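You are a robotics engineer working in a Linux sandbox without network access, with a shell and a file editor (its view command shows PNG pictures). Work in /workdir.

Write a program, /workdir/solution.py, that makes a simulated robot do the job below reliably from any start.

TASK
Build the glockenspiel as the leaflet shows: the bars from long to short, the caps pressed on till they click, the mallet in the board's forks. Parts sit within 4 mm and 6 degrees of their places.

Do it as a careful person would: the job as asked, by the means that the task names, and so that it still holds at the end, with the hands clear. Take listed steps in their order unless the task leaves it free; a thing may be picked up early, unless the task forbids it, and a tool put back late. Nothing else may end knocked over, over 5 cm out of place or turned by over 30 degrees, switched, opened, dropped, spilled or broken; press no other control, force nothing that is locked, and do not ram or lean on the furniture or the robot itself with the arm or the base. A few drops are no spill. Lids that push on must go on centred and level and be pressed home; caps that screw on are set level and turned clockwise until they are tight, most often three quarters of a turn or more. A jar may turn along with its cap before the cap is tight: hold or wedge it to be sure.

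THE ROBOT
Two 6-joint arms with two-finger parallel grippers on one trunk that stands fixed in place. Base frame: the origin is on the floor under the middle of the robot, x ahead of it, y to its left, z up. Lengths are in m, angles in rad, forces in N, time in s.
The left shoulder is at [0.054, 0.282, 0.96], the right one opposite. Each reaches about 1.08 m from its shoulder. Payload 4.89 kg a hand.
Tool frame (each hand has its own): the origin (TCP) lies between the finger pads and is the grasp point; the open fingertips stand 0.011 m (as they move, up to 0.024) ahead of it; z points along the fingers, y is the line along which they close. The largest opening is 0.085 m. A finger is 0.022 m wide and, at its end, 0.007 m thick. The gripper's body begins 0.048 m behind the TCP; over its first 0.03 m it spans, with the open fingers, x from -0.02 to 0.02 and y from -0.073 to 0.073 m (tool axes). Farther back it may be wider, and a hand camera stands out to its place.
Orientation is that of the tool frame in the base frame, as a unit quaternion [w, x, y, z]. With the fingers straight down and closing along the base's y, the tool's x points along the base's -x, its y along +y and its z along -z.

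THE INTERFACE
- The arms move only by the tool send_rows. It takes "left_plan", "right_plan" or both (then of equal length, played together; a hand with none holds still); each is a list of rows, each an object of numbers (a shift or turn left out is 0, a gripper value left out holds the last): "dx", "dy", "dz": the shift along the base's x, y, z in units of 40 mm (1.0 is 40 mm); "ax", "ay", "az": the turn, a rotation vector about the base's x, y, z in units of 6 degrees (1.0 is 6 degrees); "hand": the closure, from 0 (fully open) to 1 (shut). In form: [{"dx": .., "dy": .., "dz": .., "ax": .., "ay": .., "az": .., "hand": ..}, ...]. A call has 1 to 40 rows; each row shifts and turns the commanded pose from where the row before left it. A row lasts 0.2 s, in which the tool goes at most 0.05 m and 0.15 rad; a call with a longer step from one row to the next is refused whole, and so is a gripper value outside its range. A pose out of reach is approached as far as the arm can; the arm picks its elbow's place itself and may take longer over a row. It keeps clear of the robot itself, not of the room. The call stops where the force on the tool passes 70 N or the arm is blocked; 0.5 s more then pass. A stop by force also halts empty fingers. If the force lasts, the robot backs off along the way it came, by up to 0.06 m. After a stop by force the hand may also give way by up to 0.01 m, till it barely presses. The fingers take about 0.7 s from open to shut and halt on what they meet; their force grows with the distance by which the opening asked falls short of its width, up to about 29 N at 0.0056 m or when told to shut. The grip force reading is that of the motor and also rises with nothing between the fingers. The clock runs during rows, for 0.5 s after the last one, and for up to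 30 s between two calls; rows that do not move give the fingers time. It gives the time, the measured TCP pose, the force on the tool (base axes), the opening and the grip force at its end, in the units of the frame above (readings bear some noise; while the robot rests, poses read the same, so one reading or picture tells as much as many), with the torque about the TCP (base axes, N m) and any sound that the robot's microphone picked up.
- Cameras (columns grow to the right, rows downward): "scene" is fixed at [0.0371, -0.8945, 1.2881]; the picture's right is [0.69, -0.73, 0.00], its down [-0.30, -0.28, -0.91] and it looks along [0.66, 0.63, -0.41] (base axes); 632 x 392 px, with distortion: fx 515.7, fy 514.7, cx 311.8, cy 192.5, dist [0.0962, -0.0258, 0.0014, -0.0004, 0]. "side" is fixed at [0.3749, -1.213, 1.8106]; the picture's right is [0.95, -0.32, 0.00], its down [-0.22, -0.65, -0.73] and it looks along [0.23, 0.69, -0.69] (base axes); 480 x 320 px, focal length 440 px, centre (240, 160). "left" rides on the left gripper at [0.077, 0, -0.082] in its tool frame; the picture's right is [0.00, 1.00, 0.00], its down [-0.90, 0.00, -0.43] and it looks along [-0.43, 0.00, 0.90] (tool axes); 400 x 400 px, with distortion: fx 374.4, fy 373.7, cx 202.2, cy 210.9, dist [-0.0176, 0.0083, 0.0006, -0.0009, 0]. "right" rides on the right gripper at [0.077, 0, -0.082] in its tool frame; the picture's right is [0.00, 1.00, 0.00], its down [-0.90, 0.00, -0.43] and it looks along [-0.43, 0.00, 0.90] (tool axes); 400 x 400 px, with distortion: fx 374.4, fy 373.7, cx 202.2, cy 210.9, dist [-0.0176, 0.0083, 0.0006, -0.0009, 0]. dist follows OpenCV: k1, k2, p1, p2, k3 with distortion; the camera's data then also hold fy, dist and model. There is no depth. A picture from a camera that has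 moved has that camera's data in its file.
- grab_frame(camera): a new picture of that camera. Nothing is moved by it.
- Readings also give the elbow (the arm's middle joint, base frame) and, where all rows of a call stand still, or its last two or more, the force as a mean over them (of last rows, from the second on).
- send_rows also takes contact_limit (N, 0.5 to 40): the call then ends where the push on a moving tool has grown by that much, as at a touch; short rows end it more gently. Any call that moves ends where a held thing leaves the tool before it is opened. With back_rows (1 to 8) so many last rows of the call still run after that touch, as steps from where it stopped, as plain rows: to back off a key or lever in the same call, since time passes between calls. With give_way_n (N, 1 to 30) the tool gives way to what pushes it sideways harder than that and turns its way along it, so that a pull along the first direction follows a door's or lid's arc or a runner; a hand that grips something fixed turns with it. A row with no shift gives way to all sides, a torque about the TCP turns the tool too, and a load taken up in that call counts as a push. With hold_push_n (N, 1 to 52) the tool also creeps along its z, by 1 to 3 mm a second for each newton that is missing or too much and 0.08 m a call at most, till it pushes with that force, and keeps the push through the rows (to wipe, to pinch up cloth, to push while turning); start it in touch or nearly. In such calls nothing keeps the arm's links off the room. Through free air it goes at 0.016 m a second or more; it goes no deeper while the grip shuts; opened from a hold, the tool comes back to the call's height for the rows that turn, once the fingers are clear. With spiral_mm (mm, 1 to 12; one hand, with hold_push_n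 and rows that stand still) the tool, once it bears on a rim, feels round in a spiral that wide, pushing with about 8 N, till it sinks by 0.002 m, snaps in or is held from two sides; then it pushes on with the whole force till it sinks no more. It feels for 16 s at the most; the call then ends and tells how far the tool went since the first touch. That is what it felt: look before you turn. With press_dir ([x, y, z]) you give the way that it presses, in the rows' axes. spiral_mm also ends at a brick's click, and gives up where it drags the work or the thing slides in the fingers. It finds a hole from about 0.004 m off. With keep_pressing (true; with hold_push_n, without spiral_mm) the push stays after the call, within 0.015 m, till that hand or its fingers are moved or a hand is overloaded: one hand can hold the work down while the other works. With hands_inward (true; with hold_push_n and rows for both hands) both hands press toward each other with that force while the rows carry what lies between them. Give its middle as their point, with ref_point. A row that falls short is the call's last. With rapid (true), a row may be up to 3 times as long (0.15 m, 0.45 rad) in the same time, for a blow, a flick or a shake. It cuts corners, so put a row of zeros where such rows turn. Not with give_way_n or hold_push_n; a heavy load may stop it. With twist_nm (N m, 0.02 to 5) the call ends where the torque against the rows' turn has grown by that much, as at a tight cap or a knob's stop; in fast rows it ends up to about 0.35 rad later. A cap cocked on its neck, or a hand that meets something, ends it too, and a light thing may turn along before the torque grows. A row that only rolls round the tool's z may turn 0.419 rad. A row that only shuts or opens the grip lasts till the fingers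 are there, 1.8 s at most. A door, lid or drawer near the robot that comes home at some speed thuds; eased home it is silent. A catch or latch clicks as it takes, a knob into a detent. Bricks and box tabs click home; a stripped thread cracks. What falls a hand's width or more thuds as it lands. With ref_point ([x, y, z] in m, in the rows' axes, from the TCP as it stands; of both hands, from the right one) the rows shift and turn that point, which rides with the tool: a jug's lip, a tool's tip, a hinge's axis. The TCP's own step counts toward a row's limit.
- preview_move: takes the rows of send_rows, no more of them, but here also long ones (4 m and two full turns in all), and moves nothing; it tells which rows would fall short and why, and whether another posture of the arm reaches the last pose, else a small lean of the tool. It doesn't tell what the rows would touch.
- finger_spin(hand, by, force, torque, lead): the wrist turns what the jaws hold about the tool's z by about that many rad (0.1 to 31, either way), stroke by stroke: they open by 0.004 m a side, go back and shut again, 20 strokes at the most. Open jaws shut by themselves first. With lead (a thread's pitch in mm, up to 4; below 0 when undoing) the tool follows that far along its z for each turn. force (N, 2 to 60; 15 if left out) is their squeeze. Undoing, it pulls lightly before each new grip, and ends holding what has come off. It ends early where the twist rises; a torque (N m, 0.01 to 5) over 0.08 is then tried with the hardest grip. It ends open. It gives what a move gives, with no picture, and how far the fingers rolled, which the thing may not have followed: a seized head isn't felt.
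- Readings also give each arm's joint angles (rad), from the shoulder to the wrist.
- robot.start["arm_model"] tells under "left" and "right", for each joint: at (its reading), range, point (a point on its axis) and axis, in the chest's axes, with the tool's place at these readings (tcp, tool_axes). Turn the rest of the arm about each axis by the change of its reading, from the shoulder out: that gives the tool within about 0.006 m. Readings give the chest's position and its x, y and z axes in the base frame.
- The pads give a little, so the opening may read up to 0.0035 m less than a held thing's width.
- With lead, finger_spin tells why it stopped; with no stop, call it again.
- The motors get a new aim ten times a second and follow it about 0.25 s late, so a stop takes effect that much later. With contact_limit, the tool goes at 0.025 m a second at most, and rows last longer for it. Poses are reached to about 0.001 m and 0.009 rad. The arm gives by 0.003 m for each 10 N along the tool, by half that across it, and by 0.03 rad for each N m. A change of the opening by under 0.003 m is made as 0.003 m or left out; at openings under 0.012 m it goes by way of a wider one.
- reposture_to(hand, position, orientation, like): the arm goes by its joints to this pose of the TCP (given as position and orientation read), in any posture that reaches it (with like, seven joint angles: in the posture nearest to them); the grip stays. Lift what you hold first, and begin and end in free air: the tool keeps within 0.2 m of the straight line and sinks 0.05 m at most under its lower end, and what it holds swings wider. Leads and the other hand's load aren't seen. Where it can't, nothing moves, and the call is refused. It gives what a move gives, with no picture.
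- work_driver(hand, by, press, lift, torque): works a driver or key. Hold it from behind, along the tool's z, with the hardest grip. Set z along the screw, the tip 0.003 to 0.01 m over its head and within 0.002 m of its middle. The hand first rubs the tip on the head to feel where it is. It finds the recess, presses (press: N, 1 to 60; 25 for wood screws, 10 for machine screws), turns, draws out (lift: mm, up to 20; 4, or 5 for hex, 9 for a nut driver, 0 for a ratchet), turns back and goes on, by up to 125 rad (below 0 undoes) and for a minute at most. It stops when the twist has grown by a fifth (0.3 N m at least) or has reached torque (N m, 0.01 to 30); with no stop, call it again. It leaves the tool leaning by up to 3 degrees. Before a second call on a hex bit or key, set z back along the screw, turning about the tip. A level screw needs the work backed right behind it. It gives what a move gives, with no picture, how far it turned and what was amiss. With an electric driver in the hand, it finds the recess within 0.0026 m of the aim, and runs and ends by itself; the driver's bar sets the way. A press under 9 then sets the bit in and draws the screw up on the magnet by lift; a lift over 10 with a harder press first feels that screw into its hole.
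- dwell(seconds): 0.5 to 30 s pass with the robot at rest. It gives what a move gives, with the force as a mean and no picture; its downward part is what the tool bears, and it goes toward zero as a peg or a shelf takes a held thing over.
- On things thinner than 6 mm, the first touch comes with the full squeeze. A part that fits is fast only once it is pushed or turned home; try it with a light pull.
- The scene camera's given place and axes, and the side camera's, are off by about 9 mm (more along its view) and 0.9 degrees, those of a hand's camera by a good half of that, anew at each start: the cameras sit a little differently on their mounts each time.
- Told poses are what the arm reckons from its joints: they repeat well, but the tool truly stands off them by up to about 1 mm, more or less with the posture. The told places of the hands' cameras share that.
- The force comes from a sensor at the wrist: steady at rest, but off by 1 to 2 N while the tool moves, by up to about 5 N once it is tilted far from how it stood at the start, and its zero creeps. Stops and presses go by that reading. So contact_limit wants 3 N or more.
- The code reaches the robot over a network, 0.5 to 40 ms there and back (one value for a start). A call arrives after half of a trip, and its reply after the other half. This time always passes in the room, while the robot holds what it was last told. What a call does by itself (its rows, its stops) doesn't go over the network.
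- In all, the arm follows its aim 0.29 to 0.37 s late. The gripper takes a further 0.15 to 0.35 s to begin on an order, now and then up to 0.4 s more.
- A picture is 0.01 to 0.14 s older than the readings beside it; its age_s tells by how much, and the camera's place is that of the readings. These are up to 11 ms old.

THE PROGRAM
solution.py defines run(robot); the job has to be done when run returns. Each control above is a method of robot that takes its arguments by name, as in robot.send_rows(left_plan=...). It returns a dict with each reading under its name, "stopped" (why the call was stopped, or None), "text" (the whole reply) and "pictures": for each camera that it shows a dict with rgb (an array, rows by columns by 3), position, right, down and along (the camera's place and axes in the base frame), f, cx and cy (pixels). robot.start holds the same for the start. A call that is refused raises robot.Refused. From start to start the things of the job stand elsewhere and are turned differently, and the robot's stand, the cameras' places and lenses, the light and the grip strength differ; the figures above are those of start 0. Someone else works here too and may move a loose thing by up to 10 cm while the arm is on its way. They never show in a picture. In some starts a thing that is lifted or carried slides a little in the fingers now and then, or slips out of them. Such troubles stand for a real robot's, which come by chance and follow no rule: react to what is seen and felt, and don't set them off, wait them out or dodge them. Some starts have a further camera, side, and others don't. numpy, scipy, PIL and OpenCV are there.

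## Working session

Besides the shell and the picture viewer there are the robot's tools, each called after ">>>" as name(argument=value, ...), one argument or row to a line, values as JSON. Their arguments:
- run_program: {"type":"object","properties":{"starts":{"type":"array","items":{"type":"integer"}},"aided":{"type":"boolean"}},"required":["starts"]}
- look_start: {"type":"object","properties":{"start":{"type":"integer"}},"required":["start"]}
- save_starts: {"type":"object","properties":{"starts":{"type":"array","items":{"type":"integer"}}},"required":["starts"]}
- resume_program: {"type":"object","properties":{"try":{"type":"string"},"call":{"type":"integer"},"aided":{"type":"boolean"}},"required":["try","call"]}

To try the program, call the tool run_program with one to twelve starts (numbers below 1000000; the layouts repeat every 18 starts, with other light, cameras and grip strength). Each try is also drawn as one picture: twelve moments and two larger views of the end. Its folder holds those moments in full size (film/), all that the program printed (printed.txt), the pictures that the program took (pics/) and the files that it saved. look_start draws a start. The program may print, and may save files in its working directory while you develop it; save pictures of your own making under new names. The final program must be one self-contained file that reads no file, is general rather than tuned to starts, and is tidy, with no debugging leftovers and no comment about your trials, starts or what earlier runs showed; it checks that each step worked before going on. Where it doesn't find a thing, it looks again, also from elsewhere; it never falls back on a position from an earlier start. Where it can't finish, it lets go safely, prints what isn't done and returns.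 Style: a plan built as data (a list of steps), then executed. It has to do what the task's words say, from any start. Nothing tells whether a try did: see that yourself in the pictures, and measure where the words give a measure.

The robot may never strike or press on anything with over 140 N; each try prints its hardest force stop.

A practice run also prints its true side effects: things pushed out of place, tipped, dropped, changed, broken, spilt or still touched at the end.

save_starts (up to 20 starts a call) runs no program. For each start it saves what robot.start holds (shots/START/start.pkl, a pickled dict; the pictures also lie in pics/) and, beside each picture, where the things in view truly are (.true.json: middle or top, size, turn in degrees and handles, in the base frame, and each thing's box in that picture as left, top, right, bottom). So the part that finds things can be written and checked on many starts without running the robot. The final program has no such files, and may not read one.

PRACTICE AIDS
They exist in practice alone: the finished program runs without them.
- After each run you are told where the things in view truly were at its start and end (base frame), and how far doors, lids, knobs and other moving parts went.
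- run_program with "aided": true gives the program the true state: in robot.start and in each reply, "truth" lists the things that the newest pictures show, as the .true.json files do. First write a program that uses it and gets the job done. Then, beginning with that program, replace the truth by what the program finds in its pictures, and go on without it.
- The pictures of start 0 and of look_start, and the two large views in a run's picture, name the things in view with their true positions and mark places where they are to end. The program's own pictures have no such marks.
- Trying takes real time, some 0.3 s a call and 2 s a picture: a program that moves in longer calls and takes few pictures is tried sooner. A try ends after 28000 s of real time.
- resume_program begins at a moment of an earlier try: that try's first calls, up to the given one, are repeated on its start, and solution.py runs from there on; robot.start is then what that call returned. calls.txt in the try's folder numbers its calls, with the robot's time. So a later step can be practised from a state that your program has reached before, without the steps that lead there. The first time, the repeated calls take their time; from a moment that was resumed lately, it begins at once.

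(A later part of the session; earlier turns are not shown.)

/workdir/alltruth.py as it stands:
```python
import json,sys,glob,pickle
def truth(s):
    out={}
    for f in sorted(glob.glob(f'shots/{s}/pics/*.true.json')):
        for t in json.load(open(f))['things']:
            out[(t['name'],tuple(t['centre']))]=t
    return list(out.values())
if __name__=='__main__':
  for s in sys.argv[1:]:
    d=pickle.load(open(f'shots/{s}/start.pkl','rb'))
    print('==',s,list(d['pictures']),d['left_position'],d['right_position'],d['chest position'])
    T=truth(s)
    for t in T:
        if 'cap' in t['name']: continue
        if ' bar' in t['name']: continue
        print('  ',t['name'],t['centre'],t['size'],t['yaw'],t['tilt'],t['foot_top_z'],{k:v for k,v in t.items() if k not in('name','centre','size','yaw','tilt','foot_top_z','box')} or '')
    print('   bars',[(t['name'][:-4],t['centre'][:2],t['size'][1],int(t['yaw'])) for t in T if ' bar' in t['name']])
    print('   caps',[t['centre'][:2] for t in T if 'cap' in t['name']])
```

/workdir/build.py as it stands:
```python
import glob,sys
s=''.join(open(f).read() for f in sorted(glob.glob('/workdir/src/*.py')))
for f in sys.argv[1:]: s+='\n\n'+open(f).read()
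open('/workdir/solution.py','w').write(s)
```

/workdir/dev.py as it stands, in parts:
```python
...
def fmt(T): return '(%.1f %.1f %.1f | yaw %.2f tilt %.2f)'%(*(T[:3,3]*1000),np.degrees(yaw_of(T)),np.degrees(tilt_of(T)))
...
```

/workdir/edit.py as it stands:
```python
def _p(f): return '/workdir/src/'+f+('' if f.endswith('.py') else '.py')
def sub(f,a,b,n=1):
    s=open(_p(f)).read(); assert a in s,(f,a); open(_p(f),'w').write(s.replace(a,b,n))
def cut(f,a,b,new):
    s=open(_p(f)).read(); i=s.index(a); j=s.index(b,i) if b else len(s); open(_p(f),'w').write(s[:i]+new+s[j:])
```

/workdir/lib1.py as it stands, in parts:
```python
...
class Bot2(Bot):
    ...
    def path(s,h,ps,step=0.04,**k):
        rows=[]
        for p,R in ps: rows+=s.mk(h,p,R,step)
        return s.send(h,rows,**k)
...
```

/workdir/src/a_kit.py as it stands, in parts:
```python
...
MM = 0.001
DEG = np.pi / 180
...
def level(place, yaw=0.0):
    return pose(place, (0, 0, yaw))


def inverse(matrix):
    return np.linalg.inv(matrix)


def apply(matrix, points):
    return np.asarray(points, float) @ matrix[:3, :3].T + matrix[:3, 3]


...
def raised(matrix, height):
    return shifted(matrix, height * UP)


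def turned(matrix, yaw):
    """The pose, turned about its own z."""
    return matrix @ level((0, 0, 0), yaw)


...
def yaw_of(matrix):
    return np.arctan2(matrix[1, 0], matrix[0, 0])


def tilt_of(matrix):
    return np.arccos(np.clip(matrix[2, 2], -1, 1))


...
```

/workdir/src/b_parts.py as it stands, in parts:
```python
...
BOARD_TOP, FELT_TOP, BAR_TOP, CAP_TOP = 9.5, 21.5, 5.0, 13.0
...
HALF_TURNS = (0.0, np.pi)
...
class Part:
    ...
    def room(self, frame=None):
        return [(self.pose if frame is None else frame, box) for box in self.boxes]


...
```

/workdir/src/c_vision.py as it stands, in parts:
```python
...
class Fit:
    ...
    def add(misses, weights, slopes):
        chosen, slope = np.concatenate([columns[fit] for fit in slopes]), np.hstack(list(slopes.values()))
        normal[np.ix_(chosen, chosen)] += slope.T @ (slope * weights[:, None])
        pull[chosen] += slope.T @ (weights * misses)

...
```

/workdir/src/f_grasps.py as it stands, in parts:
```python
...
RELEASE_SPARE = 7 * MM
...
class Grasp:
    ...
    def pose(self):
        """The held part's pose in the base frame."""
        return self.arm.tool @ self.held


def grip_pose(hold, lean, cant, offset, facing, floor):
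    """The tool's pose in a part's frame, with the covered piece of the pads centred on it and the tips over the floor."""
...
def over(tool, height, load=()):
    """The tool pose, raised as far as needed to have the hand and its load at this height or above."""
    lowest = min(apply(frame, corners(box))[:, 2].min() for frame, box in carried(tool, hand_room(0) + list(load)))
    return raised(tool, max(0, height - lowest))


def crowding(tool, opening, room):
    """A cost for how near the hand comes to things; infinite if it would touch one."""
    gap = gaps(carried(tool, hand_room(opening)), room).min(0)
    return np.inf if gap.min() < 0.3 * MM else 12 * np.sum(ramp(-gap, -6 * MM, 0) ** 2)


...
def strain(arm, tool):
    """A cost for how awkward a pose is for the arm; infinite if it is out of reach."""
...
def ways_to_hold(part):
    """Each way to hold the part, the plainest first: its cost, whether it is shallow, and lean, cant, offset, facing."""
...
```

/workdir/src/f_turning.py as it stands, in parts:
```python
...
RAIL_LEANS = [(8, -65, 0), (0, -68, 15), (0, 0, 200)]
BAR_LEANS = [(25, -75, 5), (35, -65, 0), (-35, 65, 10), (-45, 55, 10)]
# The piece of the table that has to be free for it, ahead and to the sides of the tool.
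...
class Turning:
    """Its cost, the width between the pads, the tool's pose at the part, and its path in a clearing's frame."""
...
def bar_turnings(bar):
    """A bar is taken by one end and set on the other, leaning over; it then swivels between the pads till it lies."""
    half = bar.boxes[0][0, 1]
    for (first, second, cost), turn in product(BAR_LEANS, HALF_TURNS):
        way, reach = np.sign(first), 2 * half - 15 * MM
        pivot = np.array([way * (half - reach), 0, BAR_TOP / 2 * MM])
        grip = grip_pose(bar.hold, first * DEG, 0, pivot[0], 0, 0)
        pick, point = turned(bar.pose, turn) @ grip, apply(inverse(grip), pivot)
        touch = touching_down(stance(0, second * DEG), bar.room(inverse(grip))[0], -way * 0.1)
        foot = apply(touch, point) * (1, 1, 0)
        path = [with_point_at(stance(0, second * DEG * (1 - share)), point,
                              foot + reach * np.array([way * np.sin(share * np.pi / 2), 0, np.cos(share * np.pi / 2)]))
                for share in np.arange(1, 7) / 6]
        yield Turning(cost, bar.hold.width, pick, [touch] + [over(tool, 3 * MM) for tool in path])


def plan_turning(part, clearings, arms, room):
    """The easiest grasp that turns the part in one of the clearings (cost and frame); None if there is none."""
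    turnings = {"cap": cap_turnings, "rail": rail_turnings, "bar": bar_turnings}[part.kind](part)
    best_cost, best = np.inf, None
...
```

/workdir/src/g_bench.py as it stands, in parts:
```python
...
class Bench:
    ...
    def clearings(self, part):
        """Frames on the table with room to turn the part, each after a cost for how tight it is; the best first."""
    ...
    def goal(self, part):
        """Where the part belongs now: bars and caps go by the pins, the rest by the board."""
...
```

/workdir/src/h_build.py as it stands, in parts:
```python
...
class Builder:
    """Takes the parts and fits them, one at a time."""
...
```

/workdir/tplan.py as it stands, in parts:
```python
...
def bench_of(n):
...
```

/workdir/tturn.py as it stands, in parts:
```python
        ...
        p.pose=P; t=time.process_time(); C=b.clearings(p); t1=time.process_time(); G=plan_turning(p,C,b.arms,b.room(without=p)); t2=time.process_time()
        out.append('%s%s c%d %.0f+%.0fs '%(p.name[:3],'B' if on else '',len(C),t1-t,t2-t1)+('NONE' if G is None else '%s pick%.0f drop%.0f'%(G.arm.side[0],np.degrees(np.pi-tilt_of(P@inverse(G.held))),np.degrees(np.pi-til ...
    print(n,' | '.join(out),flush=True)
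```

```bash
cd /workdir && grep -v "fit candidates" runs/027_start103/log.txt | cut -c1-210 | sed -n 1,140p
```

```text
STEP regroup after #0
   truth #1 red felted rail [0.742, -0.144, 0.728] yaw -17.0 tilt 90
   #1 travel l n9  t130 [660.7  86.5 999.6] F [-1.1, 0.5, 0.8] w84.8   
   #3 travel l n5  t132 [ 748.4  129.8 1030.1] F [-0.1, 0.4, 0.7] w84.8   
   #5 travel l n7  t134 [ 796.8  308.7 1030.7] F [0.5, -0.1, 0.4] w84.8   
   #7 travel l n7  t136 [ 800.1  478.6 1030.9] F [-0.7, -0.2, 0.1] w84.8   
   #9 travel l n7  t138 [ 628.3  469.5 1035.7] F [-0.8, 0.5, 0.2] w84.8   
   #11 travel l n7  t141 [ 645.1  267.6 1035.9] F [0.1, 0.4, 0.7] w84.8   
   #13 travel l n9  t143 [ 434.2  481.3 1129.6] F [0.2, -0.7, -0.1] w84.8   
   #14 travel r n15  t147 [664.1  31.5 999. ] F [0.5, 0.4, 0.0] w85.2   
   #16 travel r n5  t149 [ 758.7    4.2 1030.3] F [0.1, 0.1, -0.5] w85.2   
   #18 travel r n7  t151 [ 838.  -163.6 1029.9] F [-0.5, -0.2, -0.6] w85.2   
   #20 travel r n7  t153 [ 870.9 -332.1 1030.3] F [-0.4, 0.1, -0.9] w85.2   
   #22 travel r n7  t155 [ 699.8 -351.5 1034.7] F [1.0, 0.3, -0.6] w85.2   
   #24 travel r n7  t157 [ 682.6 -149.9 1036. ] F [0.2, -0.5, -0.1] w85.2   
  track 1 [17, 15, 19, 25] (787.5 69.9 718.6|y-88.1 t0.2) d (-0.11 -0.21 -0.42|-0.12 -0.18 -0.03) sup 1.00
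STEP fit the red rail after #25
turning red rail (749.2 -127.0 727.3|y-17.3 t90.0) [-0.3  -0.95  0.  ] right pick (738.2 -162.1 743.3|y-107.3 t172.0) drop (667.8 -129.7 760.3|y-99.9 t115.0) (667.8 -129.7 760.3|y-99.9 t115.0) -> (667.1 -134.2 
   #26 travel r n13  t190 [ 738.1 -161.5  806.5] F [-0.9, -0.1, -0.6] w52.4   
  fit confirm red rail [27] (749.9 -126.5 727.5|y-17.3 t90.0) d (0.54 0.26 -0.67|-0.03 0.05 0.00) sup 0.91 n310
   truth #28 red felted rail [0.688, -0.149, 0.728] yaw -17.0 tilt 90
   #28 grab r n1  t192 [ 738.9 -162.   773.6] F [-0.5, -0.8, -0.3] w52.4   
   #29 grab r n1 {'contact_limit': 5.0} t193 [ 738.8 -162.4  756.7] F [-0.9, -0.9, 1.4] w52.4 the force on the tool changed   
TROUBLE #29 the fingers met something on their way to the red rail
   #30 travel r n3  t194 [ 738.6 -162.5  806.4] F [-0.5, -0.5, -1.2] w52.4   
   #31 travel r n15  t198 [ 439.1 -452.3 1130.2] F [-0.4, -0.4, -0.9] w85.2   
   #32 travel l n13  t201 [661.4  85.9 999.6] F [-1.8, -0.1, 1.6] w84.8   
   #34 travel l n5  t203 [ 748.4  131.1 1031.1] F [-0.3, 0.0, -0.1] w84.8   
   #36 travel l n7  t205 [ 796.   308.4 1030.6] F [0.0, -0.1, 0.5] w84.8   
   #38 travel l n7  t207 [ 800.2  479.1 1031.2] F [-0.5, -0.1, 0.0] w84.8   
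   #40 travel l n7  t209 [ 627.5  469.2 1036.5] F [0.2, 0.2, 0.1] w84.8   
   #42 travel l n7  t212 [ 645.4  267.9 1035.6] F [-0.4, -0.2, -0.2] w84.8   
   #44 travel l n9  t214 [ 435.2  481.5 1129.6] F [0.0, -0.1, 0.4] w84.8   
   #45 travel r n15  t218 [664.2  29.3 997.9] F [1.4, -0.1, -0.8] w85.2   
   #47 travel r n5  t219 [ 758.6    5.7 1030.8] F [-0.1, -0.3, -0.2] w85.2   
   #49 travel r n7  t222 [ 836.7 -164.  1030.2] F [-0.6, -0.4, -0.5] w85.2   
   #51 travel r n7  t224 [ 871.8 -331.4 1030.4] F [0.0, -0.7, -0.4] w85.2   
   #53 travel r n7  t226 [ 699.3 -351.  1035.4] F [0.6, -0.2, -0.9] w85.2   
   #55 travel r n7  t228 [ 682.4 -149.5 1035.3] F [0.5, -0.4, -0.4] w85.2   
  track 1 [48, 46, 50, 56] (787.8 69.7 718.6|y-88.1 t0.2) d (0.17 0.23 -0.46|-0.12 -0.17 -0.02) sup 1.00
turning red rail (692.4 -131.1 727.2|y-17.1 t90.0) [-0.29 -0.96  0.  ] right pick (681.5 -166.4 743.2|y-107.1 t172.0) drop (668.0 -129.8 760.3|y-99.9 t115.0) (668.0 -129.8 760.3|y-99.9 t115.0) -> (667.2 -134.3 
   #57 travel r n13  t257 [ 681.7 -167.2  805.8] F [0.0, -0.9, -0.7] w52.4   
  fit confirm red rail [58] (692.6 -130.0 727.3|y-17.1 t89.9) d (-0.14 0.09 -1.11|-0.05 0.02 0.01) sup 0.88 n299
  fit confirm red rail [58] (692.4 -130.1 727.3|y-17.3 t89.3) d (-0.17 0.00 0.14|-0.66 -0.20 0.28) sup 0.86 n289
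   #59 grab r n1  t258 [ 681.7 -164.9  773.8] F [-0.9, -0.3, -0.6] w52.4   
   #60 grab r n1 {'contact_limit': 5.0} t260 [ 681.6 -164.9  743.3] F [-0.9, -0.2, -0.5] w52.4   
   truth #61 red felted rail [0.687, -0.149, 0.728] yaw -17.0 tilt 90
   #61 grab r n1  t262 [ 681.8 -165.1  744.2] F [-1.2, -0.1, 1.6] w36.0   
   truth #62 red felted rail [0.686, -0.149, 0.798] yaw -17.0 tilt 90
   #62 turn_over r n5  t264 [ 681.5 -165.2  814.5] F [-0.7, -0.1, -2.4] w36.0   
   truth #63 red felted rail [0.667, -0.14, 0.764] yaw -9.0 tilt 13
   #63 travel r n20  t269 [ 668.7 -129.   785.6] F [2.7, 0.3, 0.2] w36.0   
   truth #64 red felted rail [0.666, -0.141, 0.74] yaw -9.0 tilt 14
   #64 set_down r n1 {'contact_limit': 5.0} t271 [ 668.3 -130.3  761.8] F [2.4, 0.3, 1.1] w36.0 the force on the tool changed   
   truth #65 red felted rail [0.667, -0.136, 0.739] yaw -9.0 tilt 0
   #65 release r n1  t272 [ 668.3 -130.3  761.8] F [2.2, 0.3, 0.7] w43.5   
   #66 release r n4  t274 [ 668.1 -130.1  812.3] F [2.0, 0.4, 0.2] w43.5   
   #67 travel r n13  t277 [ 665.5 -131.6  959.5] F [0.7, -0.7, -0.3] w84.8   
   #69 travel r n7  t280 [ 637.2 -177.3  974.1] F [-0.1, -0.5, -0.5] w84.8   
   #71 travel r n11  t283 [ 530.6 -124.6  941. ] F [-0.4, -1.5, -1.1] w84.8   
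plan red rail (666.5 -135.3 719.1|y170.6 t0.0) left lean 5 cant -0 x -1 open 32 turns 180 0 0.1s
   #73 travel r n11  t287 [ 438.7 -453.1 1130.6] F [-0.1, -0.3, -1.6] w84.8   
   #74 travel l n21  t292 [ 665.  -134.4  805.7] F [-0.2, 0.6, -0.8] w32.5   
  fit confirm red rail [75] (666.8 -135.9 718.9|y-9.4 t0.0) d (0.36 -0.50 0.40|0.01 -0.03 -0.07) sup 0.95 n277
   #76 grab l n1  t293 [ 665.8 -136.2  781.3] F [0.2, 0.5, 0.0] w32.5   
   #77 grab l n1 {'contact_limit': 5.0} t294 [ 665.3 -135.4  750.5] F [0.6, 0.0, -0.3] w32.5   
   #78 grab l n1  t296 [ 665.3 -135.4  750.4] F [0.1, 0.0, -0.5] w16.0   
  fit see_held red rail [79] (666.9 -136.1 719.3|y-9.3 t0.3) d (0.14 -0.14 0.36|0.30 -0.10 0.13) sup 0.98 n132
  fit see_held red rail [79] (666.9 -136.1 719.3|y-9.3 t0.3) d (0.15 -0.14 0.36|0.30 -0.10 0.13) sup 0.98 n132
   truth #80 red felted rail [0.667, -0.136, 0.8] yaw -9.0 tilt 0
   #80 travel l n4  t297 [ 665.5 -135.5  812. ] F [0.5, 0.1, -1.1] w16.0   
   truth #81 red felted rail [0.848, 0.209, 0.869] yaw -91.0 tilt 0
   #81 travel l n21  t302 [847.4 210.7 880.1] F [0.0, 0.0, -0.6] w16.0   
  fit see_held red rail [82] (846.1 209.2 849.6|y-91.4 t0.5) d (-0.29 -0.70 0.67|-0.11 0.76 -0.02) sup 1.00 n142
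  fit see_held red rail [82] (846.1 209.2 849.6|y-91.4 t0.5) d (-0.30 -0.70 0.67|-0.10 0.77 -0.02) sup 0.99 n141
  track 1 [82] (787.0 69.1 718.5|y-88.1 t0.0) d (0.60 -0.80 -0.04|0.00 0.00 0.03) sup 1.00
   truth #83 red felted rail [0.844, 0.071, 0.794] yaw -92.0 tilt 1
   #83 travel l n9  t305 [843.4  72.4 805.5] F [0.0, -0.5, -0.8] w16.0   
   truth #84 red felted rail [0.844, 0.071, 0.769] yaw -91.0 tilt 1
   #84 settle l n2  t306 [843.7  72.4 780.3] F [0.4, 0.2, -0.8] w16.0   
   truth #85 red felted rail [0.843, 0.071, 0.769] yaw -91.0 tilt 1
   #85 settle l n4  t307 [843.   73.  780.5] F [0.2, -0.2, -0.9] w16.0   
   truth #86 red felted rail [0.844, 0.071, 0.769] yaw -91.0 tilt 1
   #86 settle l n4  t309 [843.5  72.7 780.6] F [0.2, -0.1, -0.6] w16.0   
  fit see_held red rail [87] (842.0 70.5 749.9|y-91.2 t0.4) d (0.47 -0.16 -0.31|-0.07 -0.34 0.05) sup 1.00 n141
  fit see_held red rail [87] (842.0 70.5 749.8|y-91.2 t0.4) d (0.50 -0.16 -0.33|-0.07 -0.34 0.05) sup 0.99 n141
  track 1 [82, 87] (787.0 69.1 718.6|y-88.1 t0.0) d (-0.07 0.03 0.09|0.01 0.03 -0.04) sup 1.00
   truth #88 red felted rail [0.844, 0.071, 0.769] yaw -92.0 tilt 0
   #88 settle l n1  t310 [843.5  72.7 780.4] F [-0.3, 0.0, -0.4] w16.0   
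   truth #89 red felted rail [0.844, 0.071, 0.77] yaw -92.0 tilt 0
   #89 settle l n4  t311 [843.7  72.9 781.1] F [0.0, 0.0, -1.1] w16.0   
   truth #90 red felted rail [0.844, 0.071, 0.77] yaw -91.0 tilt 1
   #90 settle l n4  t313 [843.9  72.8 781.5] F [0.2, -0.5, -1.6] w16.0   
  fit see_held red rail [91] (842.3 70.2 750.6|y-91.4 t0.4) d (0.45 -0.08 -0.16|0.01 -0.10 0.03) sup 0.99 n140
  fit see_held red rail [91] (842.3 70.1 750.6|y-91.4 t0.4) d (0.50 -0.08 -0.20|0.02 -0.12 0.03) sup 1.00 n142
  track 1 [82, 91] (786.9 69.1 718.6|y-88.1 t0.0) d (0.01 -0.06 0.04|0.01 0.02 -0.01) sup 1.00
   truth #92 red felted rail [0.844, 0.071, 0.748] yaw -91.0 tilt 0
   #92 lower l n1 {'contact_limit': 5.0} t315 [844.   72.8 759.3] F [-0.5, -0.9, 2.4] w16.0   
  fit see_held red rail [93] (842.3 70.0 728.2|y-91.3 t0.2) d (0.30 -0.24 -0.23|0.03 0.05 0.00) sup 0.98 n142
  fit see_held red rail [93] (842.3 70.0 728.2|y-91.3 t0.2) d (0.30 -0.24 -0.22|0.03 0.05 0.00) sup 0.98 n142
   #94 release l n1  t316 [843.8  72.7 758.5] F [-0.6, -0.5, 0.7] w23.1   
   #95 release l n4  t318 [843.6  73.  808.9] F [0.8, -0.2, -0.1] w23.1   
  track 2 [96] (787.0 68.4 718.6|y-88.2 t0.0) d (0.71 0.01 0.04|0.00 -0.01 -0.07) sup 0.97
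  seated red rail [96] (-0.27 0.34 0.24|0.03 0.05 0.24) sup 0.96 n275
STEP fit the green rail after #96
plan green rail (754.9 -222.6 719.6|y1.7 t0.0) right lean 5 cant -0 x -1 open 32 turns 0 180 0.1s
   #97 travel l n19  t322 [ 435.   479.6 1128.7] F [0.3, 0.1, 0.5] w85.2   
   #98 travel r n15  t326 [ 753.8 -222.2  804.6] F [-0.5, -0.5, -0.1] w31.6   
  fit confirm green rail [99] (756.3 -222.2 719.3|y1.7 t0.1) d (1.40 0.36 0.21|0.00 -0.06 0.06) sup 0.96 n254
   #100 grab r n1  t327 [ 754.8 -222.6  781.4] F [-0.8, -0.8, -0.5] w31.6   
   #101 grab r n1 {'contact_limit': 5.0} t329 [ 755.2 -221.8  751.2] F [0.1, -0.1, -0.8] w31.6   
   #102 grab r n1  t330 [ 755.3 -221.8  751.4] F [-0.5, 0.3, -0.8] w16.0   
  fit see_held green rail [103] (756.2 -221.8 719.8|y1.9 t0.3) d (-0.12 0.44 0.53|-0.16 -0.18 0.16) sup 1.00 n99
  fit see_held green rail [103] (756.3 -221.8 719.8|y1.9 t0.4) d (-0.05 0.42 0.49|-0.18 -0.24 0.16) sup 1.00 n99
   #104 travel r n4  t332 [ 755.3 -221.9  813.1] F [-0.4, -0.2, -1.7] w16.0   
   #105 travel r n23  t337 [779.  -69.6 880.3] F [-0.7, -0.2, -2.1] w16.0   
  fit see_held green rail [106] (778.6 -69.2 849.1|y95.2 t0.7) d (-0.22 0.32 0.40|-0.01 0.59 0.08) sup 1.00 n110
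  fit see_held green rail [106] (778.6 -69.2 849.1|y95.2 t0.7) d (-0.22 0.32 0.39|-0.01 0.59 0.08) sup 1.00 n109
  track 2 [106] (787.7 70.2 719.0|y-88.1 t0.0) d (-1.72 0.82 -0.05|-0.03 -0.00 0.13) sup 0.97
   #107 travel r n9  t340 [769.   68.5 806.7] F [-0.2, -0.5, -1.2] w16.0   
   #108 settle r n2  t341 [769.1  68.2 781.5] F [-0.3, -0.1, -1.4] w16.0   
   #109 settle r n4  t342 [768.1  68.6 781.8] F [-0.9, 0.0, -1.2] w16.0   
   #110 settle r n4  t344 [768.9  69.4 782.1] F [-0.3, -0.3, -1.1] w16.0   
   #111 settle r n4  t345 [768.2  68.2 781.6] F [-0.6, -0.4, -1.0] w16.0   
   #112 settle r n4  t347 [768.8  68.6 782.1] F [-0.5, -0.2, -1.0] w16.0   
   #113 settle r n4  t348 [768.6  68.5 781.8] F [-0.6, -0.5, -1.5] w16.0   
  fit see_held green rail [114] (767.8 70.1 750.5|y95.2 t0.1) d (0.85 0.16 -0.10|0.04 -0.11 0.01) sup 1.00 n114
  fit see_held green rail [114] (767.8 70.1 750.5|y95.2 t0.1) d (0.85 0.16 -0.10|0.04 -0.11 0.01) sup 1.00 n114
  track 2 [106, 114] (787.7 70.1 719.2|y-88.1 t0.0) d (0.01 -0.01 0.10|-0.03 0.03 -0.01) sup 0.97
   #115 lower r n1 {'contact_limit': 5.0} t350 [768.5  68.5 760.2] F [-0.5, -0.7, -0.1] w16.0   
  fit see_held green rail [116] (768.1 70.3 729.1|y95.1 t0.1) d (0.21 -0.32 0.19|-0.00 -0.05 -0.05) sup 1.00 n106
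  fit see_held green rail [116] (768.1 70.3 729.1|y95.1 t0.1) d (0.20 -0.32 0.19|-0.00 -0.04 -0.05) sup 1.00 n106
   #117 release r n1  t351 [768.8  68.5 759.2] F [-0.6, -0.5, -0.2] w23.1   
   #118 release r n4  t353 [768.6  68.4 809.5] F [-0.3, -0.2, -1.1] w23.1   
  track 3 [119] (787.8 69.9 719.3|y-87.8 t0.0) d (0.28 0.09 0.29|-0.04 -0.00 0.27) sup 0.96
  seated green rail [119] (-0.95 -0.02 -0.49|0.38 0.04 -0.44) sup 0.99 n251
STEP clear the hands after #119
   #120 travel r n19  t358 [ 439.1 -452.7 1130.1] F [-0.1, -0.4, -1.1] w85.2   
   #121 travel l n3  t359 [ 435.1  481.8 1129.9] F [-0.5, 0.0, -0.2] w85.2   
real 210 cpu 64
```

```bash
cd /workdir && sed -i "s/        out.append('%s%s c%d %.0f+%.0fs '%(p.name\[:3\],'B' if on else '',len(C),t1-t,t2-t1)+/        out.append('%s%s %s '%(p.name[:3],'B' if on else '','plain' if kind=='bar' and plan_grasp(p,b.goal(p),b.arms,b.room(without=p)) else '-')+/" tturn.py && timeout 500 python3 tturn.py bar
```

```text
0 pur plain NONE | blu plain NONE | noplace
1 purB plain l pick35 drop65 | blu plain r pick35 drop65 | red plain r pick35 drop65
2 noplace | noplace | pinB plain r pick35 drop65
3 yelB plain r pick35 drop65 | red plain r pick35 drop65 | pur plain l pick25 drop75
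4 blu plain r pick35 drop65 | pin plain l pick25 drop75 | yel plain r pick25 drop75
5 bluB plain NONE | bluB plain r pick35 drop65 | ora plain r pick25 drop75
6 pur plain NONE | red plain NONE | ora plain NONE
7 red plain NONE | pur plain NONE | ora plain NONE
8 noplace | blu plain l pick25 drop75 | noplace
9 yelB plain NONE | pin plain r pick35 drop65 | yelB plain r pick35 drop65
10 ora plain NONE | yelB plain r pick35 drop65 | yelB plain r pick35 drop65
11 red plain l pick25 drop75 | noplace | noplace
12 pin plain l pick35 drop65 | noplace | noplace
13 noplace | pur plain NONE | noplace
14 gre plain NONE | gre plain r pick45 drop55 | tea plain NONE
15 pin plain r pick35 drop65 | pur plain NONE | tea plain r pick35 drop65
16 tea plain r pick35 drop65 | gre plain r pick35 drop65 | ora plain NONE
17 noplace | noplace | greB plain l pick35 drop65
```

```bash
cd /workdir && cat > t50.py <<'E'
from tplan import *
rng=np.random.default_rng(1)
for n in (0,6,7,13):
    b=bench_of(n); p=b.bars[3]
    for q in b.parts:
        if q is p: break
        q.pose,q.fitted=b.goal(q),True
    p.pose=level((*p.pose[:2,3],0.72),yaw_of(p.pose)) if 0 else p.pose
    C=b.clearings(p); room=b.room(without=p)
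    print(n,fmt(b.board.pose),fmt(p.pose))
    for t in bar_turnings(p):
        o=[]
        for arm in b.arms:
            ok=sum(np.isfinite(max(strain(arm,f@t.path[e]) for e in (0,-1))) for _,f in C)
            ok2=sum(np.isfinite(max(strain(arm,f@t.path[e]) for e in (0,-1))) and np.isfinite(max(crowding(f@x,t.width+RELEASE_SPARE,room) for x in t.path)) for _,f in C)
            o.append('%s strain %.0f crowd %.0f drops %d/%d'%(arm.side[0],strain(arm,t.pick),crowding(t.pick,t.width+0.009,room),ok2,ok))
        print('   %.0f'%np.degrees(np.pi-tilt_of(t.pick)),' | '.join(o))
E
python3 t50.py
```

```text
0 (827.0 -90.0 720.0 | yaw -93.00 tilt 0.00) (970.0 316.0 732.0 | yaw 0.00 tilt 0.00)
   25 l strain 7 crowd 0 drops 23/32 | r strain inf crowd 0 drops 84/95
   25 l strain inf crowd 0 drops 23/32 | r strain inf crowd 0 drops 84/95
   35 l strain 6 crowd 0 drops 26/36 | r strain inf crowd 0 drops 108/120
   35 l strain inf crowd 0 drops 26/36 | r strain inf crowd 0 drops 108/120
   35 l strain inf crowd 0 drops 25/39 | r strain inf crowd 0 drops 130/151
   35 l strain inf crowd 0 drops 25/39 | r strain inf crowd 0 drops 130/151
   45 l strain inf crowd 0 drops 33/44 | r strain inf crowd 0 drops 146/161
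   45 l strain inf crowd 0 drops 33/44 | r strain inf crowd 0 drops 146/161
6 (790.0 60.0 720.0 | yaw -92.00 tilt 0.00) (821.0 464.0 732.0 | yaw 2.00 tilt 0.00)
   25 l strain 5 crowd 0 drops 10/13 | r strain inf crowd 0 drops 104/117
   25 l strain inf crowd 0 drops 10/13 | r strain inf crowd 0 drops 104/117
   35 l strain 5 crowd 0 drops 19/22 | r strain inf crowd 0 drops 133/146
   35 l strain inf crowd 0 drops 19/22 | r strain inf crowd 0 drops 133/146
   35 l strain inf crowd 0 drops 30/36 | r strain inf crowd 0 drops 162/190
   35 l strain inf crowd 0 drops 30/36 | r strain inf crowd 0 drops 162/190
   45 l strain inf crowd 0 drops 31/37 | r strain inf crowd 0 drops 183/200
   45 l strain inf crowd 0 drops 31/37 | r strain inf crowd 0 drops 183/200
7 (791.0 -4.0 720.0 | yaw -91.00 tilt 0.00) (853.0 413.0 732.0 | yaw 1.00 tilt 0.00)
   25 l strain 5 crowd 0 drops 13/15 | r strain inf crowd 0 drops 107/121
   25 l strain inf crowd 0 drops 13/15 | r strain inf crowd 0 drops 107/121
   35 l strain 5 crowd 0 drops 22/24 | r strain inf crowd 0 drops 133/147
   35 l strain inf crowd 0 drops 22/24 | r strain inf crowd 0 drops 133/147
   35 l strain inf crowd 0 drops 35/37 | r strain inf crowd 0 drops 144/172
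   35 l strain inf crowd 0 drops 35/37 | r strain inf crowd 0 drops 144/172
   45 l strain inf crowd 0 drops 36/38 | r strain inf crowd 0 drops 159/177
   45 l strain inf crowd 0 drops 36/38 | r strain inf crowd 0 drops 159/177
13 (788.0 70.0 720.0 | yaw -88.00 tilt 0.00) (849.0 449.0 732.0 | yaw 14.00 tilt 0.00)
   25 l strain 5 crowd 0 drops 13/14 | r strain inf crowd 0 drops 88/104
   25 l strain inf crowd 0 drops 13/14 | r strain inf crowd 0 drops 88/104
   35 l strain 5 crowd 0 drops 25/26 | r strain inf crowd 0 drops 113/130
   35 l strain inf crowd 0 drops 25/26 | r strain inf crowd 0 drops 113/130
   35 l strain inf crowd 0 drops 46/46 | r strain inf crowd 0 drops 140/170
   35 l strain inf crowd 0 drops 46/46 | r strain inf crowd 0 drops 140/170
   45 l strain inf crowd 0 drops 47/48 | r strain inf crowd 0 drops 151/172
   45 l strain inf crowd 0 drops 47/48 | r strain inf crowd 0 drops 151/172
```

```bash
cd /workdir && python3 - <<'E'
from edit import *
sub('f_turning','BAR_LEANS = [(25, -75, 5), (35, -65, 0), (-35, 65, 10), (-45, 55, 10)]','BAR_LEANS = [(25, -75, 5), (35, -65, 0), (-35, 65, 10), (-45, 55, 10), (0, 0, 200), (15, 15, 200), (30, 30, 200)]')
sub('f_turning','''        way, reach = np.sign(first), 2 * half - 15 * MM
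        pivot = np.array([way * (half - reach), 0, BAR_TOP / 2 * MM])
        grip = grip_pose(bar.hold, first * DEG, 0, pivot[0], 0, 0)
        pick, point = turned(bar.pose, turn) @ grip, apply(inverse(grip), pivot)
''','''        way, reach = np.sign(first) * (first != second), 2 * half - 15 * MM
        pivot = np.array([way * (half - reach), 0, BAR_TOP / 2 * MM])
        grip = grip_pose(bar.hold, first * DEG, 0, pivot[0], 0, 0)
        pick, point = turned(bar.pose, turn) @ grip, apply(inverse(grip), pivot)
        if not way:
            yield Turning(cost, bar.hold.width, pick, [raised(grip, MM)])
            continue
''')
E
timeout 500 python3 tturn.py bar
```

```text
0 pur plain NONE | blu plain r pick15 drop15 | noplace
1 purB plain l pick35 drop65 | blu plain r pick35 drop65 | red plain r pick35 drop65
2 noplace | noplace | pinB plain r pick35 drop65
3 yelB plain r pick35 drop65 | red plain r pick35 drop65 | pur plain l pick25 drop75
4 blu plain r pick35 drop65 | pin plain l pick25 drop75 | yel plain r pick25 drop75
5 bluB plain NONE | bluB plain r pick35 drop65 | ora plain r pick25 drop75
6 pur plain NONE | red plain NONE | ora plain NONE
7 red plain NONE | pur plain NONE | ora plain NONE
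8 noplace | blu plain l pick25 drop75 | noplace
9 yelB plain NONE | pin plain r pick35 drop65 | yelB plain r pick35 drop65
10 ora plain r pick15 drop15 | yelB plain r pick35 drop65 | yelB plain r pick35 drop65
11 red plain l pick25 drop75 | noplace | noplace
12 pin plain l pick35 drop65 | noplace | noplace
13 noplace | pur plain NONE | noplace
14 gre plain l pick30 drop30 | gre plain r pick45 drop55 | tea plain l pick30 drop30
15 pin plain r pick35 drop65 | pur plain l pick15 drop15 | tea plain r pick35 drop65
16 tea plain r pick35 drop65 | gre plain r pick35 drop65 | ora plain NONE
17 noplace | noplace | greB plain l pick35 drop65
```

```bash
cd /workdir && sed -i "s/'plain' if kind=='bar' and plan_grasp(p,b.goal(p),b.arms,b.room(without=p)) else '-'/fmt(P)[:24]+desc(plan_grasp(p,b.goal(p),b.arms,b.room(without=p)),b.goal(p)) if kind=='bar' and G is None else '-'/" tturn.py && timeout 500 python3 tturn.py bar | grep NONE
```

```text
0 pur (914.5 78.1 720.0 | yaw l L20 C-12 x2 s722/781 r-16/-28 NONE | blu - r pick15 drop15 | noplace
5 bluB (739.1 62.7 729.5 | yaw r L15 C6 x-44 s617/578 r16/18 NONE | bluB - r pick35 drop65 | ora - r pick25 drop75
6 pur (836.0 229.6 720.0 | yawl L-10 C-17 x-4 s724/762 r10/-12 NONE | red (782.1 231.8 720.0 | yawl L10 C-12 x5 s589/635 r-0/-5 NONE | ora (817.9 234.6 720.0 | yawl L10 C-12 x5 s622/643 r-3/-7 NONE
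7 red (802.5 169.5 720.0 | yawl L15 C-12 x4 s603/633 r-8/-12 NONE | pur (816.9 166.3 720.0 | yawl L14 C-17 x3 s612/708 r-8/-25 NONE | ora (843.4 183.4 720.0 | yawl L15 C-0 x-57 s601/611 r-15/-16 NONE
9 yelB (833.0 43.8 729.5 | yaw r L10 C-12 x5 s776/782 r9/-81 NONE | pin - r pick35 drop65 | yelB - r pick35 drop65
13 noplace | pur (802.3 242.3 720.0 | yawl L15 C-12 x4 s586/680 r-2/-23 NONE | noplace
16 tea - r pick35 drop65 | gre - r pick35 drop65 | ora (836.1 88.7 720.0 | yaw l L14 C-17 x-53 s601/604 r-14/-21 NONE
```

```bash
cd /workdir && python3 - <<'E'
from edit import *
sub('f_turning','BAR_LEANS = [(25, -75, 5), (35, -65, 0), (-35, 65, 10), (-45, 55, 10), (0, 0, 200), (15, 15, 200), (30, 30, 200)]','BAR_LEANS = [(25, -75, 5), (35, -65, 0), (-35, 65, 10), (-45, 55, 10)]')
sub('f_turning','np.sign(first) * (first != second), 2','np.sign(first), 2')
sub('f_turning','''        if not way:
            yield Turning(cost, bar.hold.width, pick, [raised(grip, MM)])
            continue
''','')
sub('f_turning','''[touch] + [over(tool, 3 * MM) for tool in path])
''','''[touch] + [over(tool, 3 * MM) for tool in path])
    for (cost, shallow, way), turn in product(ways_to_hold(bar), HALF_TURNS):
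        if shallow:
            grip = grip_pose(bar.hold, *way, floor=0)
            yield Turning(200 + cost, bar.hold.width, turned(bar.pose, turn) @ grip, [raised(grip, MM)])
''')
E
sed -i "s/        out.append('%s%s %s '%(p.name\[:3\],/        out.append('%.0fs %s%s %s '%(t2-t,p.name[:3],/" tturn.py; timeout 500 python3 tturn.py bar
```

```text
0 1s pur - l pick19 drop19 | 1s blu - r pick15 drop15 | noplace
1 1s purB - l pick35 drop65 | 1s blu - r pick35 drop65 | 1s red - r pick35 drop65
2 noplace | noplace | 1s pinB - r pick35 drop65
3 1s yelB - r pick35 drop65 | 1s red - r pick35 drop65 | 1s pur - l pick25 drop75
4 1s blu - r pick35 drop65 | 1s pin - l pick25 drop75 | 1s yel - r pick25 drop75
5 2s bluB - r pick16 drop16 | 1s bluB - r pick35 drop65 | 1s ora - r pick25 drop75
6 1s pur - l pick16 drop16 | 1s red - l pick16 drop16 | 1s ora - l pick16 drop16
7 1s red - l pick19 drop19 | 1s pur - l pick23 drop23 | 1s ora - l pick15 drop15
8 noplace | 1s blu - l pick25 drop75 | noplace
9 1s yelB - r pick16 drop16 | 1s pin - r pick35 drop65 | 1s yelB - r pick35 drop65
10 1s ora - r pick15 drop15 | 2s yelB - r pick35 drop65 | 2s yelB - r pick35 drop65
11 1s red - l pick25 drop75 | noplace | noplace
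12 1s pin - l pick35 drop65 | noplace | noplace
13 noplace | 1s pur - l pick19 drop19 | noplace
14 1s gre - l pick15 drop15 | 2s gre - r pick45 drop55 | 1s tea - l pick15 drop15
15 1s pin - r pick35 drop65 | 1s pur - l pick15 drop15 | 2s tea - r pick35 drop65
16 1s tea - r pick35 drop65 | 1s gre - r pick35 drop65 | 2s ora - r pick19 drop19
17 noplace | noplace | 2s greB - l pick35 drop65
```

```bash
cd /workdir && cat > d_flip.py <<'E'
_FLIPPED=set()
_fit=Builder.fit
def _fitf(s,part):
    if part.kind=='bar' and part.name not in _FLIPPED:
        _FLIPPED.add(part.name); part.face_down=True; _WATCH.clear(); _WATCH.add(part.name)
    return _fit(s,part)
Builder.fit=_fitf
E
python3 mkresume.py 026_start101 "fit the red bar" 2 d_flip.py
```

```text
026_start101 call 105
```

>>> resume_program(
  try="026_start101",
  call=105,
  aided=true,
)

```text
start 101: the program ran to its end; ended at 516 s after 163 calls; force stops 0; side effects: none; picture: runs/028_start101/film.png
truly, at the start (base frame, m): glockenspiel board middle [0.813, 0.015, 0.735], turned -86.0 degrees; red felted rail middle [0.84, -0.196, 0.739], turned 175.0 degrees; green felted rail middle [0.764, -0.283, 0.736], turned 176.0 degrees; red bar middle [0.674, 0.335, 0.734], turned -91.0 degrees; orange bar middle [0.879, 0.273, 0.734], turned -91.0 degrees; yellow bar middle [0.671, 0.225, 0.734], turned -91.0 degrees; green bar middle [0.881, 0.383, 0.734], turned -91.0 degrees; teal bar middle [0.878, 0.218, 0.734], turned -91.0 degrees; blue bar middle [0.675, 0.39, 0.734], turned -91.0 degrees; purple bar middle [0.88, 0.328, 0.734], turned -91.0 degrees; pink bar middle [0.672, 0.28, 0.734], turned -91.0 degrees; mallet middle [0.623, 0.078, 0.741], turned -94.0 degrees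; pin cap middle [0.697, -0.412, 0.726], turned -131.0 degrees; pin cap middle [0.626, -0.155, 0.726], turned 69.0 degrees; pin cap middle [0.877, -0.385, 0.726], turned -3.0 degrees; pin cap middle [0.633, -0.102, 0.726], turned 26.0 degrees
truly, at the end (base frame, m): glockenspiel board middle [0.813, 0.015, 0.735], turned -86.0 degrees; red felted rail middle [0.868, 0.019, 0.748], turned -90.0 degrees; green felted rail middle [0.794, 0.014, 0.745], turned -83.0 degrees; red bar middle [0.824, 0.128, 0.753], turned 93.0 degrees; orange bar middle [0.825, 0.096, 0.753], turned 93.0 degrees; yellow bar middle [0.671, 0.225, 0.734], turned -91.0 degrees; green bar middle [0.881, 0.383, 0.734], turned -91.0 degrees; teal bar middle [0.878, 0.218, 0.734], turned -91.0 degrees; blue bar middle [0.675, 0.39, 0.734], turned -91.0 degrees; purple bar middle [0.88, 0.328, 0.734], turned -91.0 degrees; pink bar middle [0.672, 0.28, 0.734], turned -91.0 degrees; mallet middle [0.623, 0.078, 0.741], turned -94.0 degrees; pin cap middle [0.697, -0.412, 0.726], turned -131.0 degrees; pin cap middle [0.626, -0.155, 0.726], turned 69.0 degrees; pin cap middle [0.877, -0.385, 0.726], turned -3.0 degrees; pin cap middle [0.633, -0.102, 0.726], turned 26.0 degrees
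Trying to fit the red bar: the fingers didn't shut on the red bar.
```

```bash
cd /workdir && grep -v "fit candidates\|see_held\|settle" runs/028_start101/log.txt | cut -c1-190 | sed -n 1,110p
```

```text
STEP fit the red bar after #0
turning red bar (670.7 334.7 732.0|y178.4 t0.0) [ 0. -0.  1.] left pick (740.7 332.7 758.3|y178.4 t145.0) drop (803.1 -250.9 862.5|y151.1 t115.0) (689.9 -188.5 746.7|y151.1 t180.0) -> (836.4
   truth #1 red bar [0.674, 0.335, 0.734] yaw -91.0 tilt 0
   #1 travel r n19  t184 [ 438.3 -454.1 1129.7] F [0.0, 0.0, 0.3] w85.1   
   #2 travel l n13  t187 [740.1 332.6 807.1] F [0.0, -1.7, 0.5] w40.7   
  fit confirm red bar [3] (671.9 334.9 732.0|y178.3 t0.0) d (-1.26 -0.29 0.66|0.00 -0.03 -0.04) sup 0.99 n211
   #4 grab l n1  t188 [742.6 333.2 788.2] F [-0.3, -2.2, 1.4] w40.7   
   #5 grab l n1 {'contact_limit': 5.0} t190 [742.2 332.6 758.8] F [-0.3, -2.0, 1.2] w40.7   
   truth #6 red bar [0.674, 0.335, 0.735] yaw -92.0 tilt 0
   #6 grab l n1  t191 [742.2 332.6 758.9] F [-0.3, -2.3, 1.2] w24.8   
   truth #7 red bar [0.674, 0.335, 0.908] yaw -92.0 tilt 0
   #7 turn_over l n11  t194 [742.2 332.7 931.7] F [-0.2, -1.7, 0.0] w24.8   
   truth #8 red bar [0.833, -0.267, 0.824] yaw -119.0 tilt 100
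   #8 travel l n28  t200 [ 802.  -249.8  888.6] F [4.6, 3.4, -3.2] w24.8   
   truth #9 red bar [0.834, -0.268, 0.799] yaw -119.0 tilt 100
   #9 set_down l n1 {'contact_limit': 5.0} t202 [ 802.9 -250.2  863.2] F [4.1, 3.5, -1.9] w24.8   
   truth #10 red bar [0.757, -0.226, 0.727] yaw -119.0 tilt 177
   #10 set_down l n36 {'contact_limit': 25.0} t211 [ 689.9 -188.9  746.3] F [-0.3, 0.1, 0.8] w24.8   
   truth #11 red bar [0.757, -0.226, 0.722] yaw -119.0 tilt 180
   #11 release l n1  t212 [ 689.9 -188.8  746.2] F [-0.1, -0.1, -0.5] w31.4   
   #12 release l n4  t213 [ 689.8 -189.   795.7] F [-0.3, 0.0, -0.7] w31.4   
   #13 travel l n1  t214 [ 689.8 -188.6  805.7] F [0.0, -0.3, 0.0] w31.4   
   #14 travel l n21  t219 [ 438.2  464.1 1129.4] F [-0.3, -0.6, 0.2] w84.7   
   #15 travel r n13  t222 [ 687.8 -188.7  960.4] F [-0.4, -0.3, 0.2] w85.1   
   #17 travel r n5  t225 [ 719.3 -262.3  978.6] F [-0.4, 0.9, -0.3] w85.1   
   #19 travel r n11  t228 [ 623.5 -192.1  945.8] F [1.0, -0.2, -0.4] w85.1   
plan red bar (755.3 -226.1 720.0|y151.1 t0.4) left lean 20 cant -0 x -2 open 41 turns 180 0 0.1s
   #21 travel r n11  t232 [ 438.5 -453.4 1129.6] F [0.0, 0.7, -0.4] w85.1   
   #22 travel l n23  t237 [ 752.1 -224.6  808.6] F [1.1, 1.7, -0.7] w41.1   
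  fit confirm red bar [23] (755.7 -225.4 719.3|y-29.1 t0.0) d (-0.02 0.73 0.03|-0.00 0.01 -0.17) sup 0.85 n155
  fit confirm red bar [23] (756.3 -225.8 719.4|y-29.0 t0.5) d (0.71 0.01 0.01|0.02 0.46 0.02) sup 0.88 n163
letter #23 False
turning red bar (755.7 -225.4 719.3|y-29.1 t0.0) [ 0. -0.  1.] right pick (816.9 -259.5 745.7|y150.9 t145.0) drop (731.2 -305.8 862.1|y-178.9 t115.0) (602.0 -308.3 746.3|y-178.9 t180.0) -> (
   #24 travel l n23  t244 [ 437.6  463.7 1129.5] F [-0.3, 0.3, -0.1] w84.7   
   #25 travel r n15  t248 [ 816.4 -259.   806.5] F [-1.6, 0.4, 1.4] w40.7   
  fit confirm red bar [26] (755.5 -225.7 720.0|y-28.9 t0.0) d (0.01 -0.33 0.37|-0.00 0.03 0.16) sup 1.00 n214
   truth #27 red bar [0.76, -0.301, 0.722] yaw -116.0 tilt 180
   #27 grab r n1  t249 [ 817.  -259.   777.4] F [-1.7, 0.6, 1.9] w40.7   
   #28 grab r n1 {'contact_limit': 5.0} t250 [ 816.8 -259.6  746.1] F [-1.4, 0.5, 1.6] w40.7   
   #29 grab r n1  t252 [ 816.8 -259.6  746. ] F [-1.3, 0.9, 1.4] w0.0   
   #30 release r n1  t253 [ 816.8 -259.6  746.1] F [-1.2, 0.9, 1.2] w31.8   
   #31 release r n4  t255 [ 816.8 -260.2  796.5] F [-1.6, 0.5, 0.8] w31.8   
TROUBLE #31 the fingers didn't shut on the red bar
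   #32 travel r n1  t256 [ 816.7 -260.5  807.1] F [-1.7, 0.8, 0.9] w31.8   
   #33 travel r n15  t259 [ 439.  -452.8 1130.4] F [0.2, 0.0, -0.5] w85.1   
   #34 travel l n15  t263 [ 686.8   41.3 1000.3] F [-0.9, -0.9, 0.2] w84.7   
   #36 travel l n5  t265 [ 776.3   77.7 1033.3] F [-0.7, 0.4, 0.1] w84.7   
   #38 travel l n7  t267 [ 837.4  253.  1031.8] F [-0.3, -0.4, -0.8] w84.7   
   #40 travel l n7  t269 [ 852.5  424.  1032.5] F [-0.4, -0.3, 0.5] w84.7   
   #42 travel l n7  t271 [ 679.9  425.3 1037.4] F [-0.2, -0.2, 0.3] w84.7   
   #44 travel l n7  t274 [ 683.5  223.  1036.4] F [0.3, 0.2, 0.4] w84.7   
   #46 travel l n11  t276 [ 438.   465.2 1131. ] F [-0.1, -0.3, 0.1] w84.7   
   #47 travel r n15  t280 [686.2 -14.4 999.4] F [-0.3, -0.2, 0.8] w84.7   
   #49 travel r n5  t282 [ 778.7  -47.2 1032.2] F [-0.6, 0.1, -0.5] w84.7   
   #51 travel r n7  t284 [ 845.7 -219.9 1031.9] F [-0.3, 0.6, 0.2] w84.7   
   #53 travel r n7  t286 [ 868.8 -390.3 1032.2] F [-0.1, 0.6, -0.2] w84.7   
   #55 travel r n7  t288 [ 695.8 -398.3 1036.3] F [-0.1, 0.1, 0.0] w85.1   
   #57 travel r n7  t291 [ 691.8 -195.  1037.2] F [-0.4, -0.2, 0.1] w84.7   
  track 3 [37, 35, 45] (811.0 15.8 719.5|y-86.5 t0.1) d (-0.04 -0.96 -0.15|-0.05 0.04 -0.27) sup 0.95
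plan red bar (758.6 -316.3 720.9|y153.6 t0.7) right lean 20 cant -0 x -2 open 41 turns 180 0 0.1s
   #59 travel r n9  t312 [ 757.7 -315.5  808.8] F [0.5, 0.3, 0.0] w40.7   
  fit confirm red bar [60] (759.4 -315.8 719.6|y-26.4 t0.0) d (0.50 0.78 -0.11|0.00 0.02 0.06) sup 0.94 n175
letter #60 False
turning red bar (759.4 -315.8 719.6|y-26.4 t0.0) [ 0. -0.  1.] right pick (696.6 -284.7 745.9|y153.6 t145.0) drop (762.6 -278.7 862.5|y31.1 t115.0) (652.0 -345.5 746.7|y31.1 t180.0) -> (795.
   #61 travel r n5  t315 [ 696.2 -285.5  807.3] F [1.9, -0.3, -0.4] w40.7   
  fit confirm red bar [62] (759.8 -316.0 719.4|y-26.4 t0.0) d (0.40 0.04 -0.23|0.00 0.01 -0.01) sup 0.99 n225
   #63 grab r n1  t316 [ 696.8 -284.2  775.4] F [1.7, -0.3, 0.0] w40.7   
   #64 grab r n1 {'contact_limit': 5.0} t318 [ 697.4 -284.5  746. ] F [1.9, 0.0, 0.1] w40.7   
   truth #65 red bar [0.76, -0.316, 0.723] yaw -117.0 tilt 180
   #65 grab r n1  t319 [ 697.4 -284.4  745.9] F [2.1, -0.1, 0.3] w24.8   
   truth #66 red bar [0.76, -0.316, 0.895] yaw -117.0 tilt 180
   #66 turn_over r n11  t322 [ 697.5 -284.9  918.5] F [1.7, -0.3, -1.2] w24.8   
   truth #67 red bar [0.792, -0.26, 0.823] yaw 121.0 tilt 80
   #67 travel r n34  t330 [ 761.6 -278.4  887.9] F [0.9, 1.0, 0.3] w24.8   
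   truth #68 red bar [0.792, -0.26, 0.799] yaw 122.0 tilt 80
   #68 set_down r n1 {'contact_limit': 5.0} t331 [ 762.  -279.   863.5] F [-0.1, 1.0, 4.1] w24.8   
   truth #69 red bar [0.717, -0.307, 0.724] yaw 121.0 tilt 1
   #69 set_down r n36 {'contact_limit': 25.0} t341 [ 653.2 -345.4  744.1] F [-0.6, 0.0, 1.3] w24.8   
   truth #70 red bar [0.717, -0.307, 0.722] yaw 121.0 tilt 0
   #70 release r n1  t343 [ 653.2 -345.4  744.1] F [-0.2, 0.1, 0.3] w31.8   
   #71 release r n4  t345 [ 653.2 -345.3  794.8] F [-0.1, 0.1, -0.8] w31.8   
   #72 travel r n1  t346 [ 653.  -345.3  805.7] F [-0.1, 0.4, -0.7] w31.8   
   #73 travel r n23  t351 [ 651.  -345.3  959.6] F [0.0, -0.1, 0.0] w85.1   
   #75 travel r n7  t354 [ 670.3 -341.8  987.1] F [-0.1, 0.0, -0.3] w85.1   
   #77 travel r n11  t357 [ 583.3 -262.2  954.6] F [1.3, -0.3, -0.5] w85.1   
plan red bar (716.1 -306.5 719.4|y31.4 t0.8) right lean 15 cant -0 x -60 open 41 turns 0 0 0.5s
   #79 travel r n9  t360 [ 665.6 -336.9  807.4] F [0.0, 0.6, 0.3] w41.1   
  fit confirm red bar [80] (716.1 -306.1 719.7|y31.3 t0.0) d (0.25 0.34 0.08|-0.00 0.01 -0.09) sup 1.00 n168
letter #80 True
   #81 grab r n1  t361 [ 665.5 -336.6  775.8] F [-0.2, 0.4, -0.2] w41.1   
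   #82 grab r n1 {'contact_limit': 5.0} t363 [ 665.2 -337.1  747. ] F [0.2, 0.5, -0.2] w41.1   
   truth #83 red bar [0.717, -0.306, 0.723] yaw 121.0 tilt 0
   #83 grab r n1  t364 [ 665.1 -337.1  747. ] F [0.1, 0.7, 0.0] w24.8   
   truth #85 red bar [0.717, -0.306, 0.785] yaw 121.0 tilt 0
   #85 travel r n4  t366 [ 665.3 -337.1  809.2] F [0.0, 0.2, -1.2] w24.8   
   truth #86 red bar [0.821, 0.128, 0.802] yaw 93.0 tilt 1
   #86 travel r n21  t371 [761.  124.6 826.7] F [0.3, 0.0, -0.7] w24.8   
  track 3 [87] (812.5 15.8 719.7|y-86.3 t0.0) d (0.08 1.47 0.02|-0.00 -0.04 0.21) sup 0.96
   truth #88 red bar [0.823, 0.128, 0.775] yaw 93.0 tilt 1
   truth #89 red bar [0.823, 0.128, 0.775] yaw 94.0 tilt 0
   truth #90 red bar [0.824, 0.128, 0.775] yaw 93.0 tilt 0
   truth #91 red bar [0.823, 0.127, 0.775] yaw 93.0 tilt 1
   truth #92 red bar [0.823, 0.128, 0.775] yaw 94.0 tilt 1
  track 3 [87, 93] (812.5 16.1 719.6|y-86.4 t0.0) d (-0.31 -0.00 -0.04|0.00 -0.03 -0.04) sup 0.93
   truth #94 red bar [0.824, 0.128, 0.775] yaw 94.0 tilt 0
  track 3 [87, 96] (812.4 15.9 719.8|y-86.3 t0.0) d (0.18 -0.11 0.15|-0.03 -0.03 0.04) sup 0.95
   truth #97 red bar [0.824, 0.128, 0.761] yaw 93.0 tilt 0
   #97 lower r n1 {'contact_limit': 5.0} t383 [763.8 125.  784.4] F [0.1, 0.0, -0.8] w24.8   
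   truth #98 red bar [0.824, 0.128, 0.76] yaw 93.0 tilt 0
   truth #99 red bar [0.824, 0.128, 0.753] yaw 93.0 tilt 0
```

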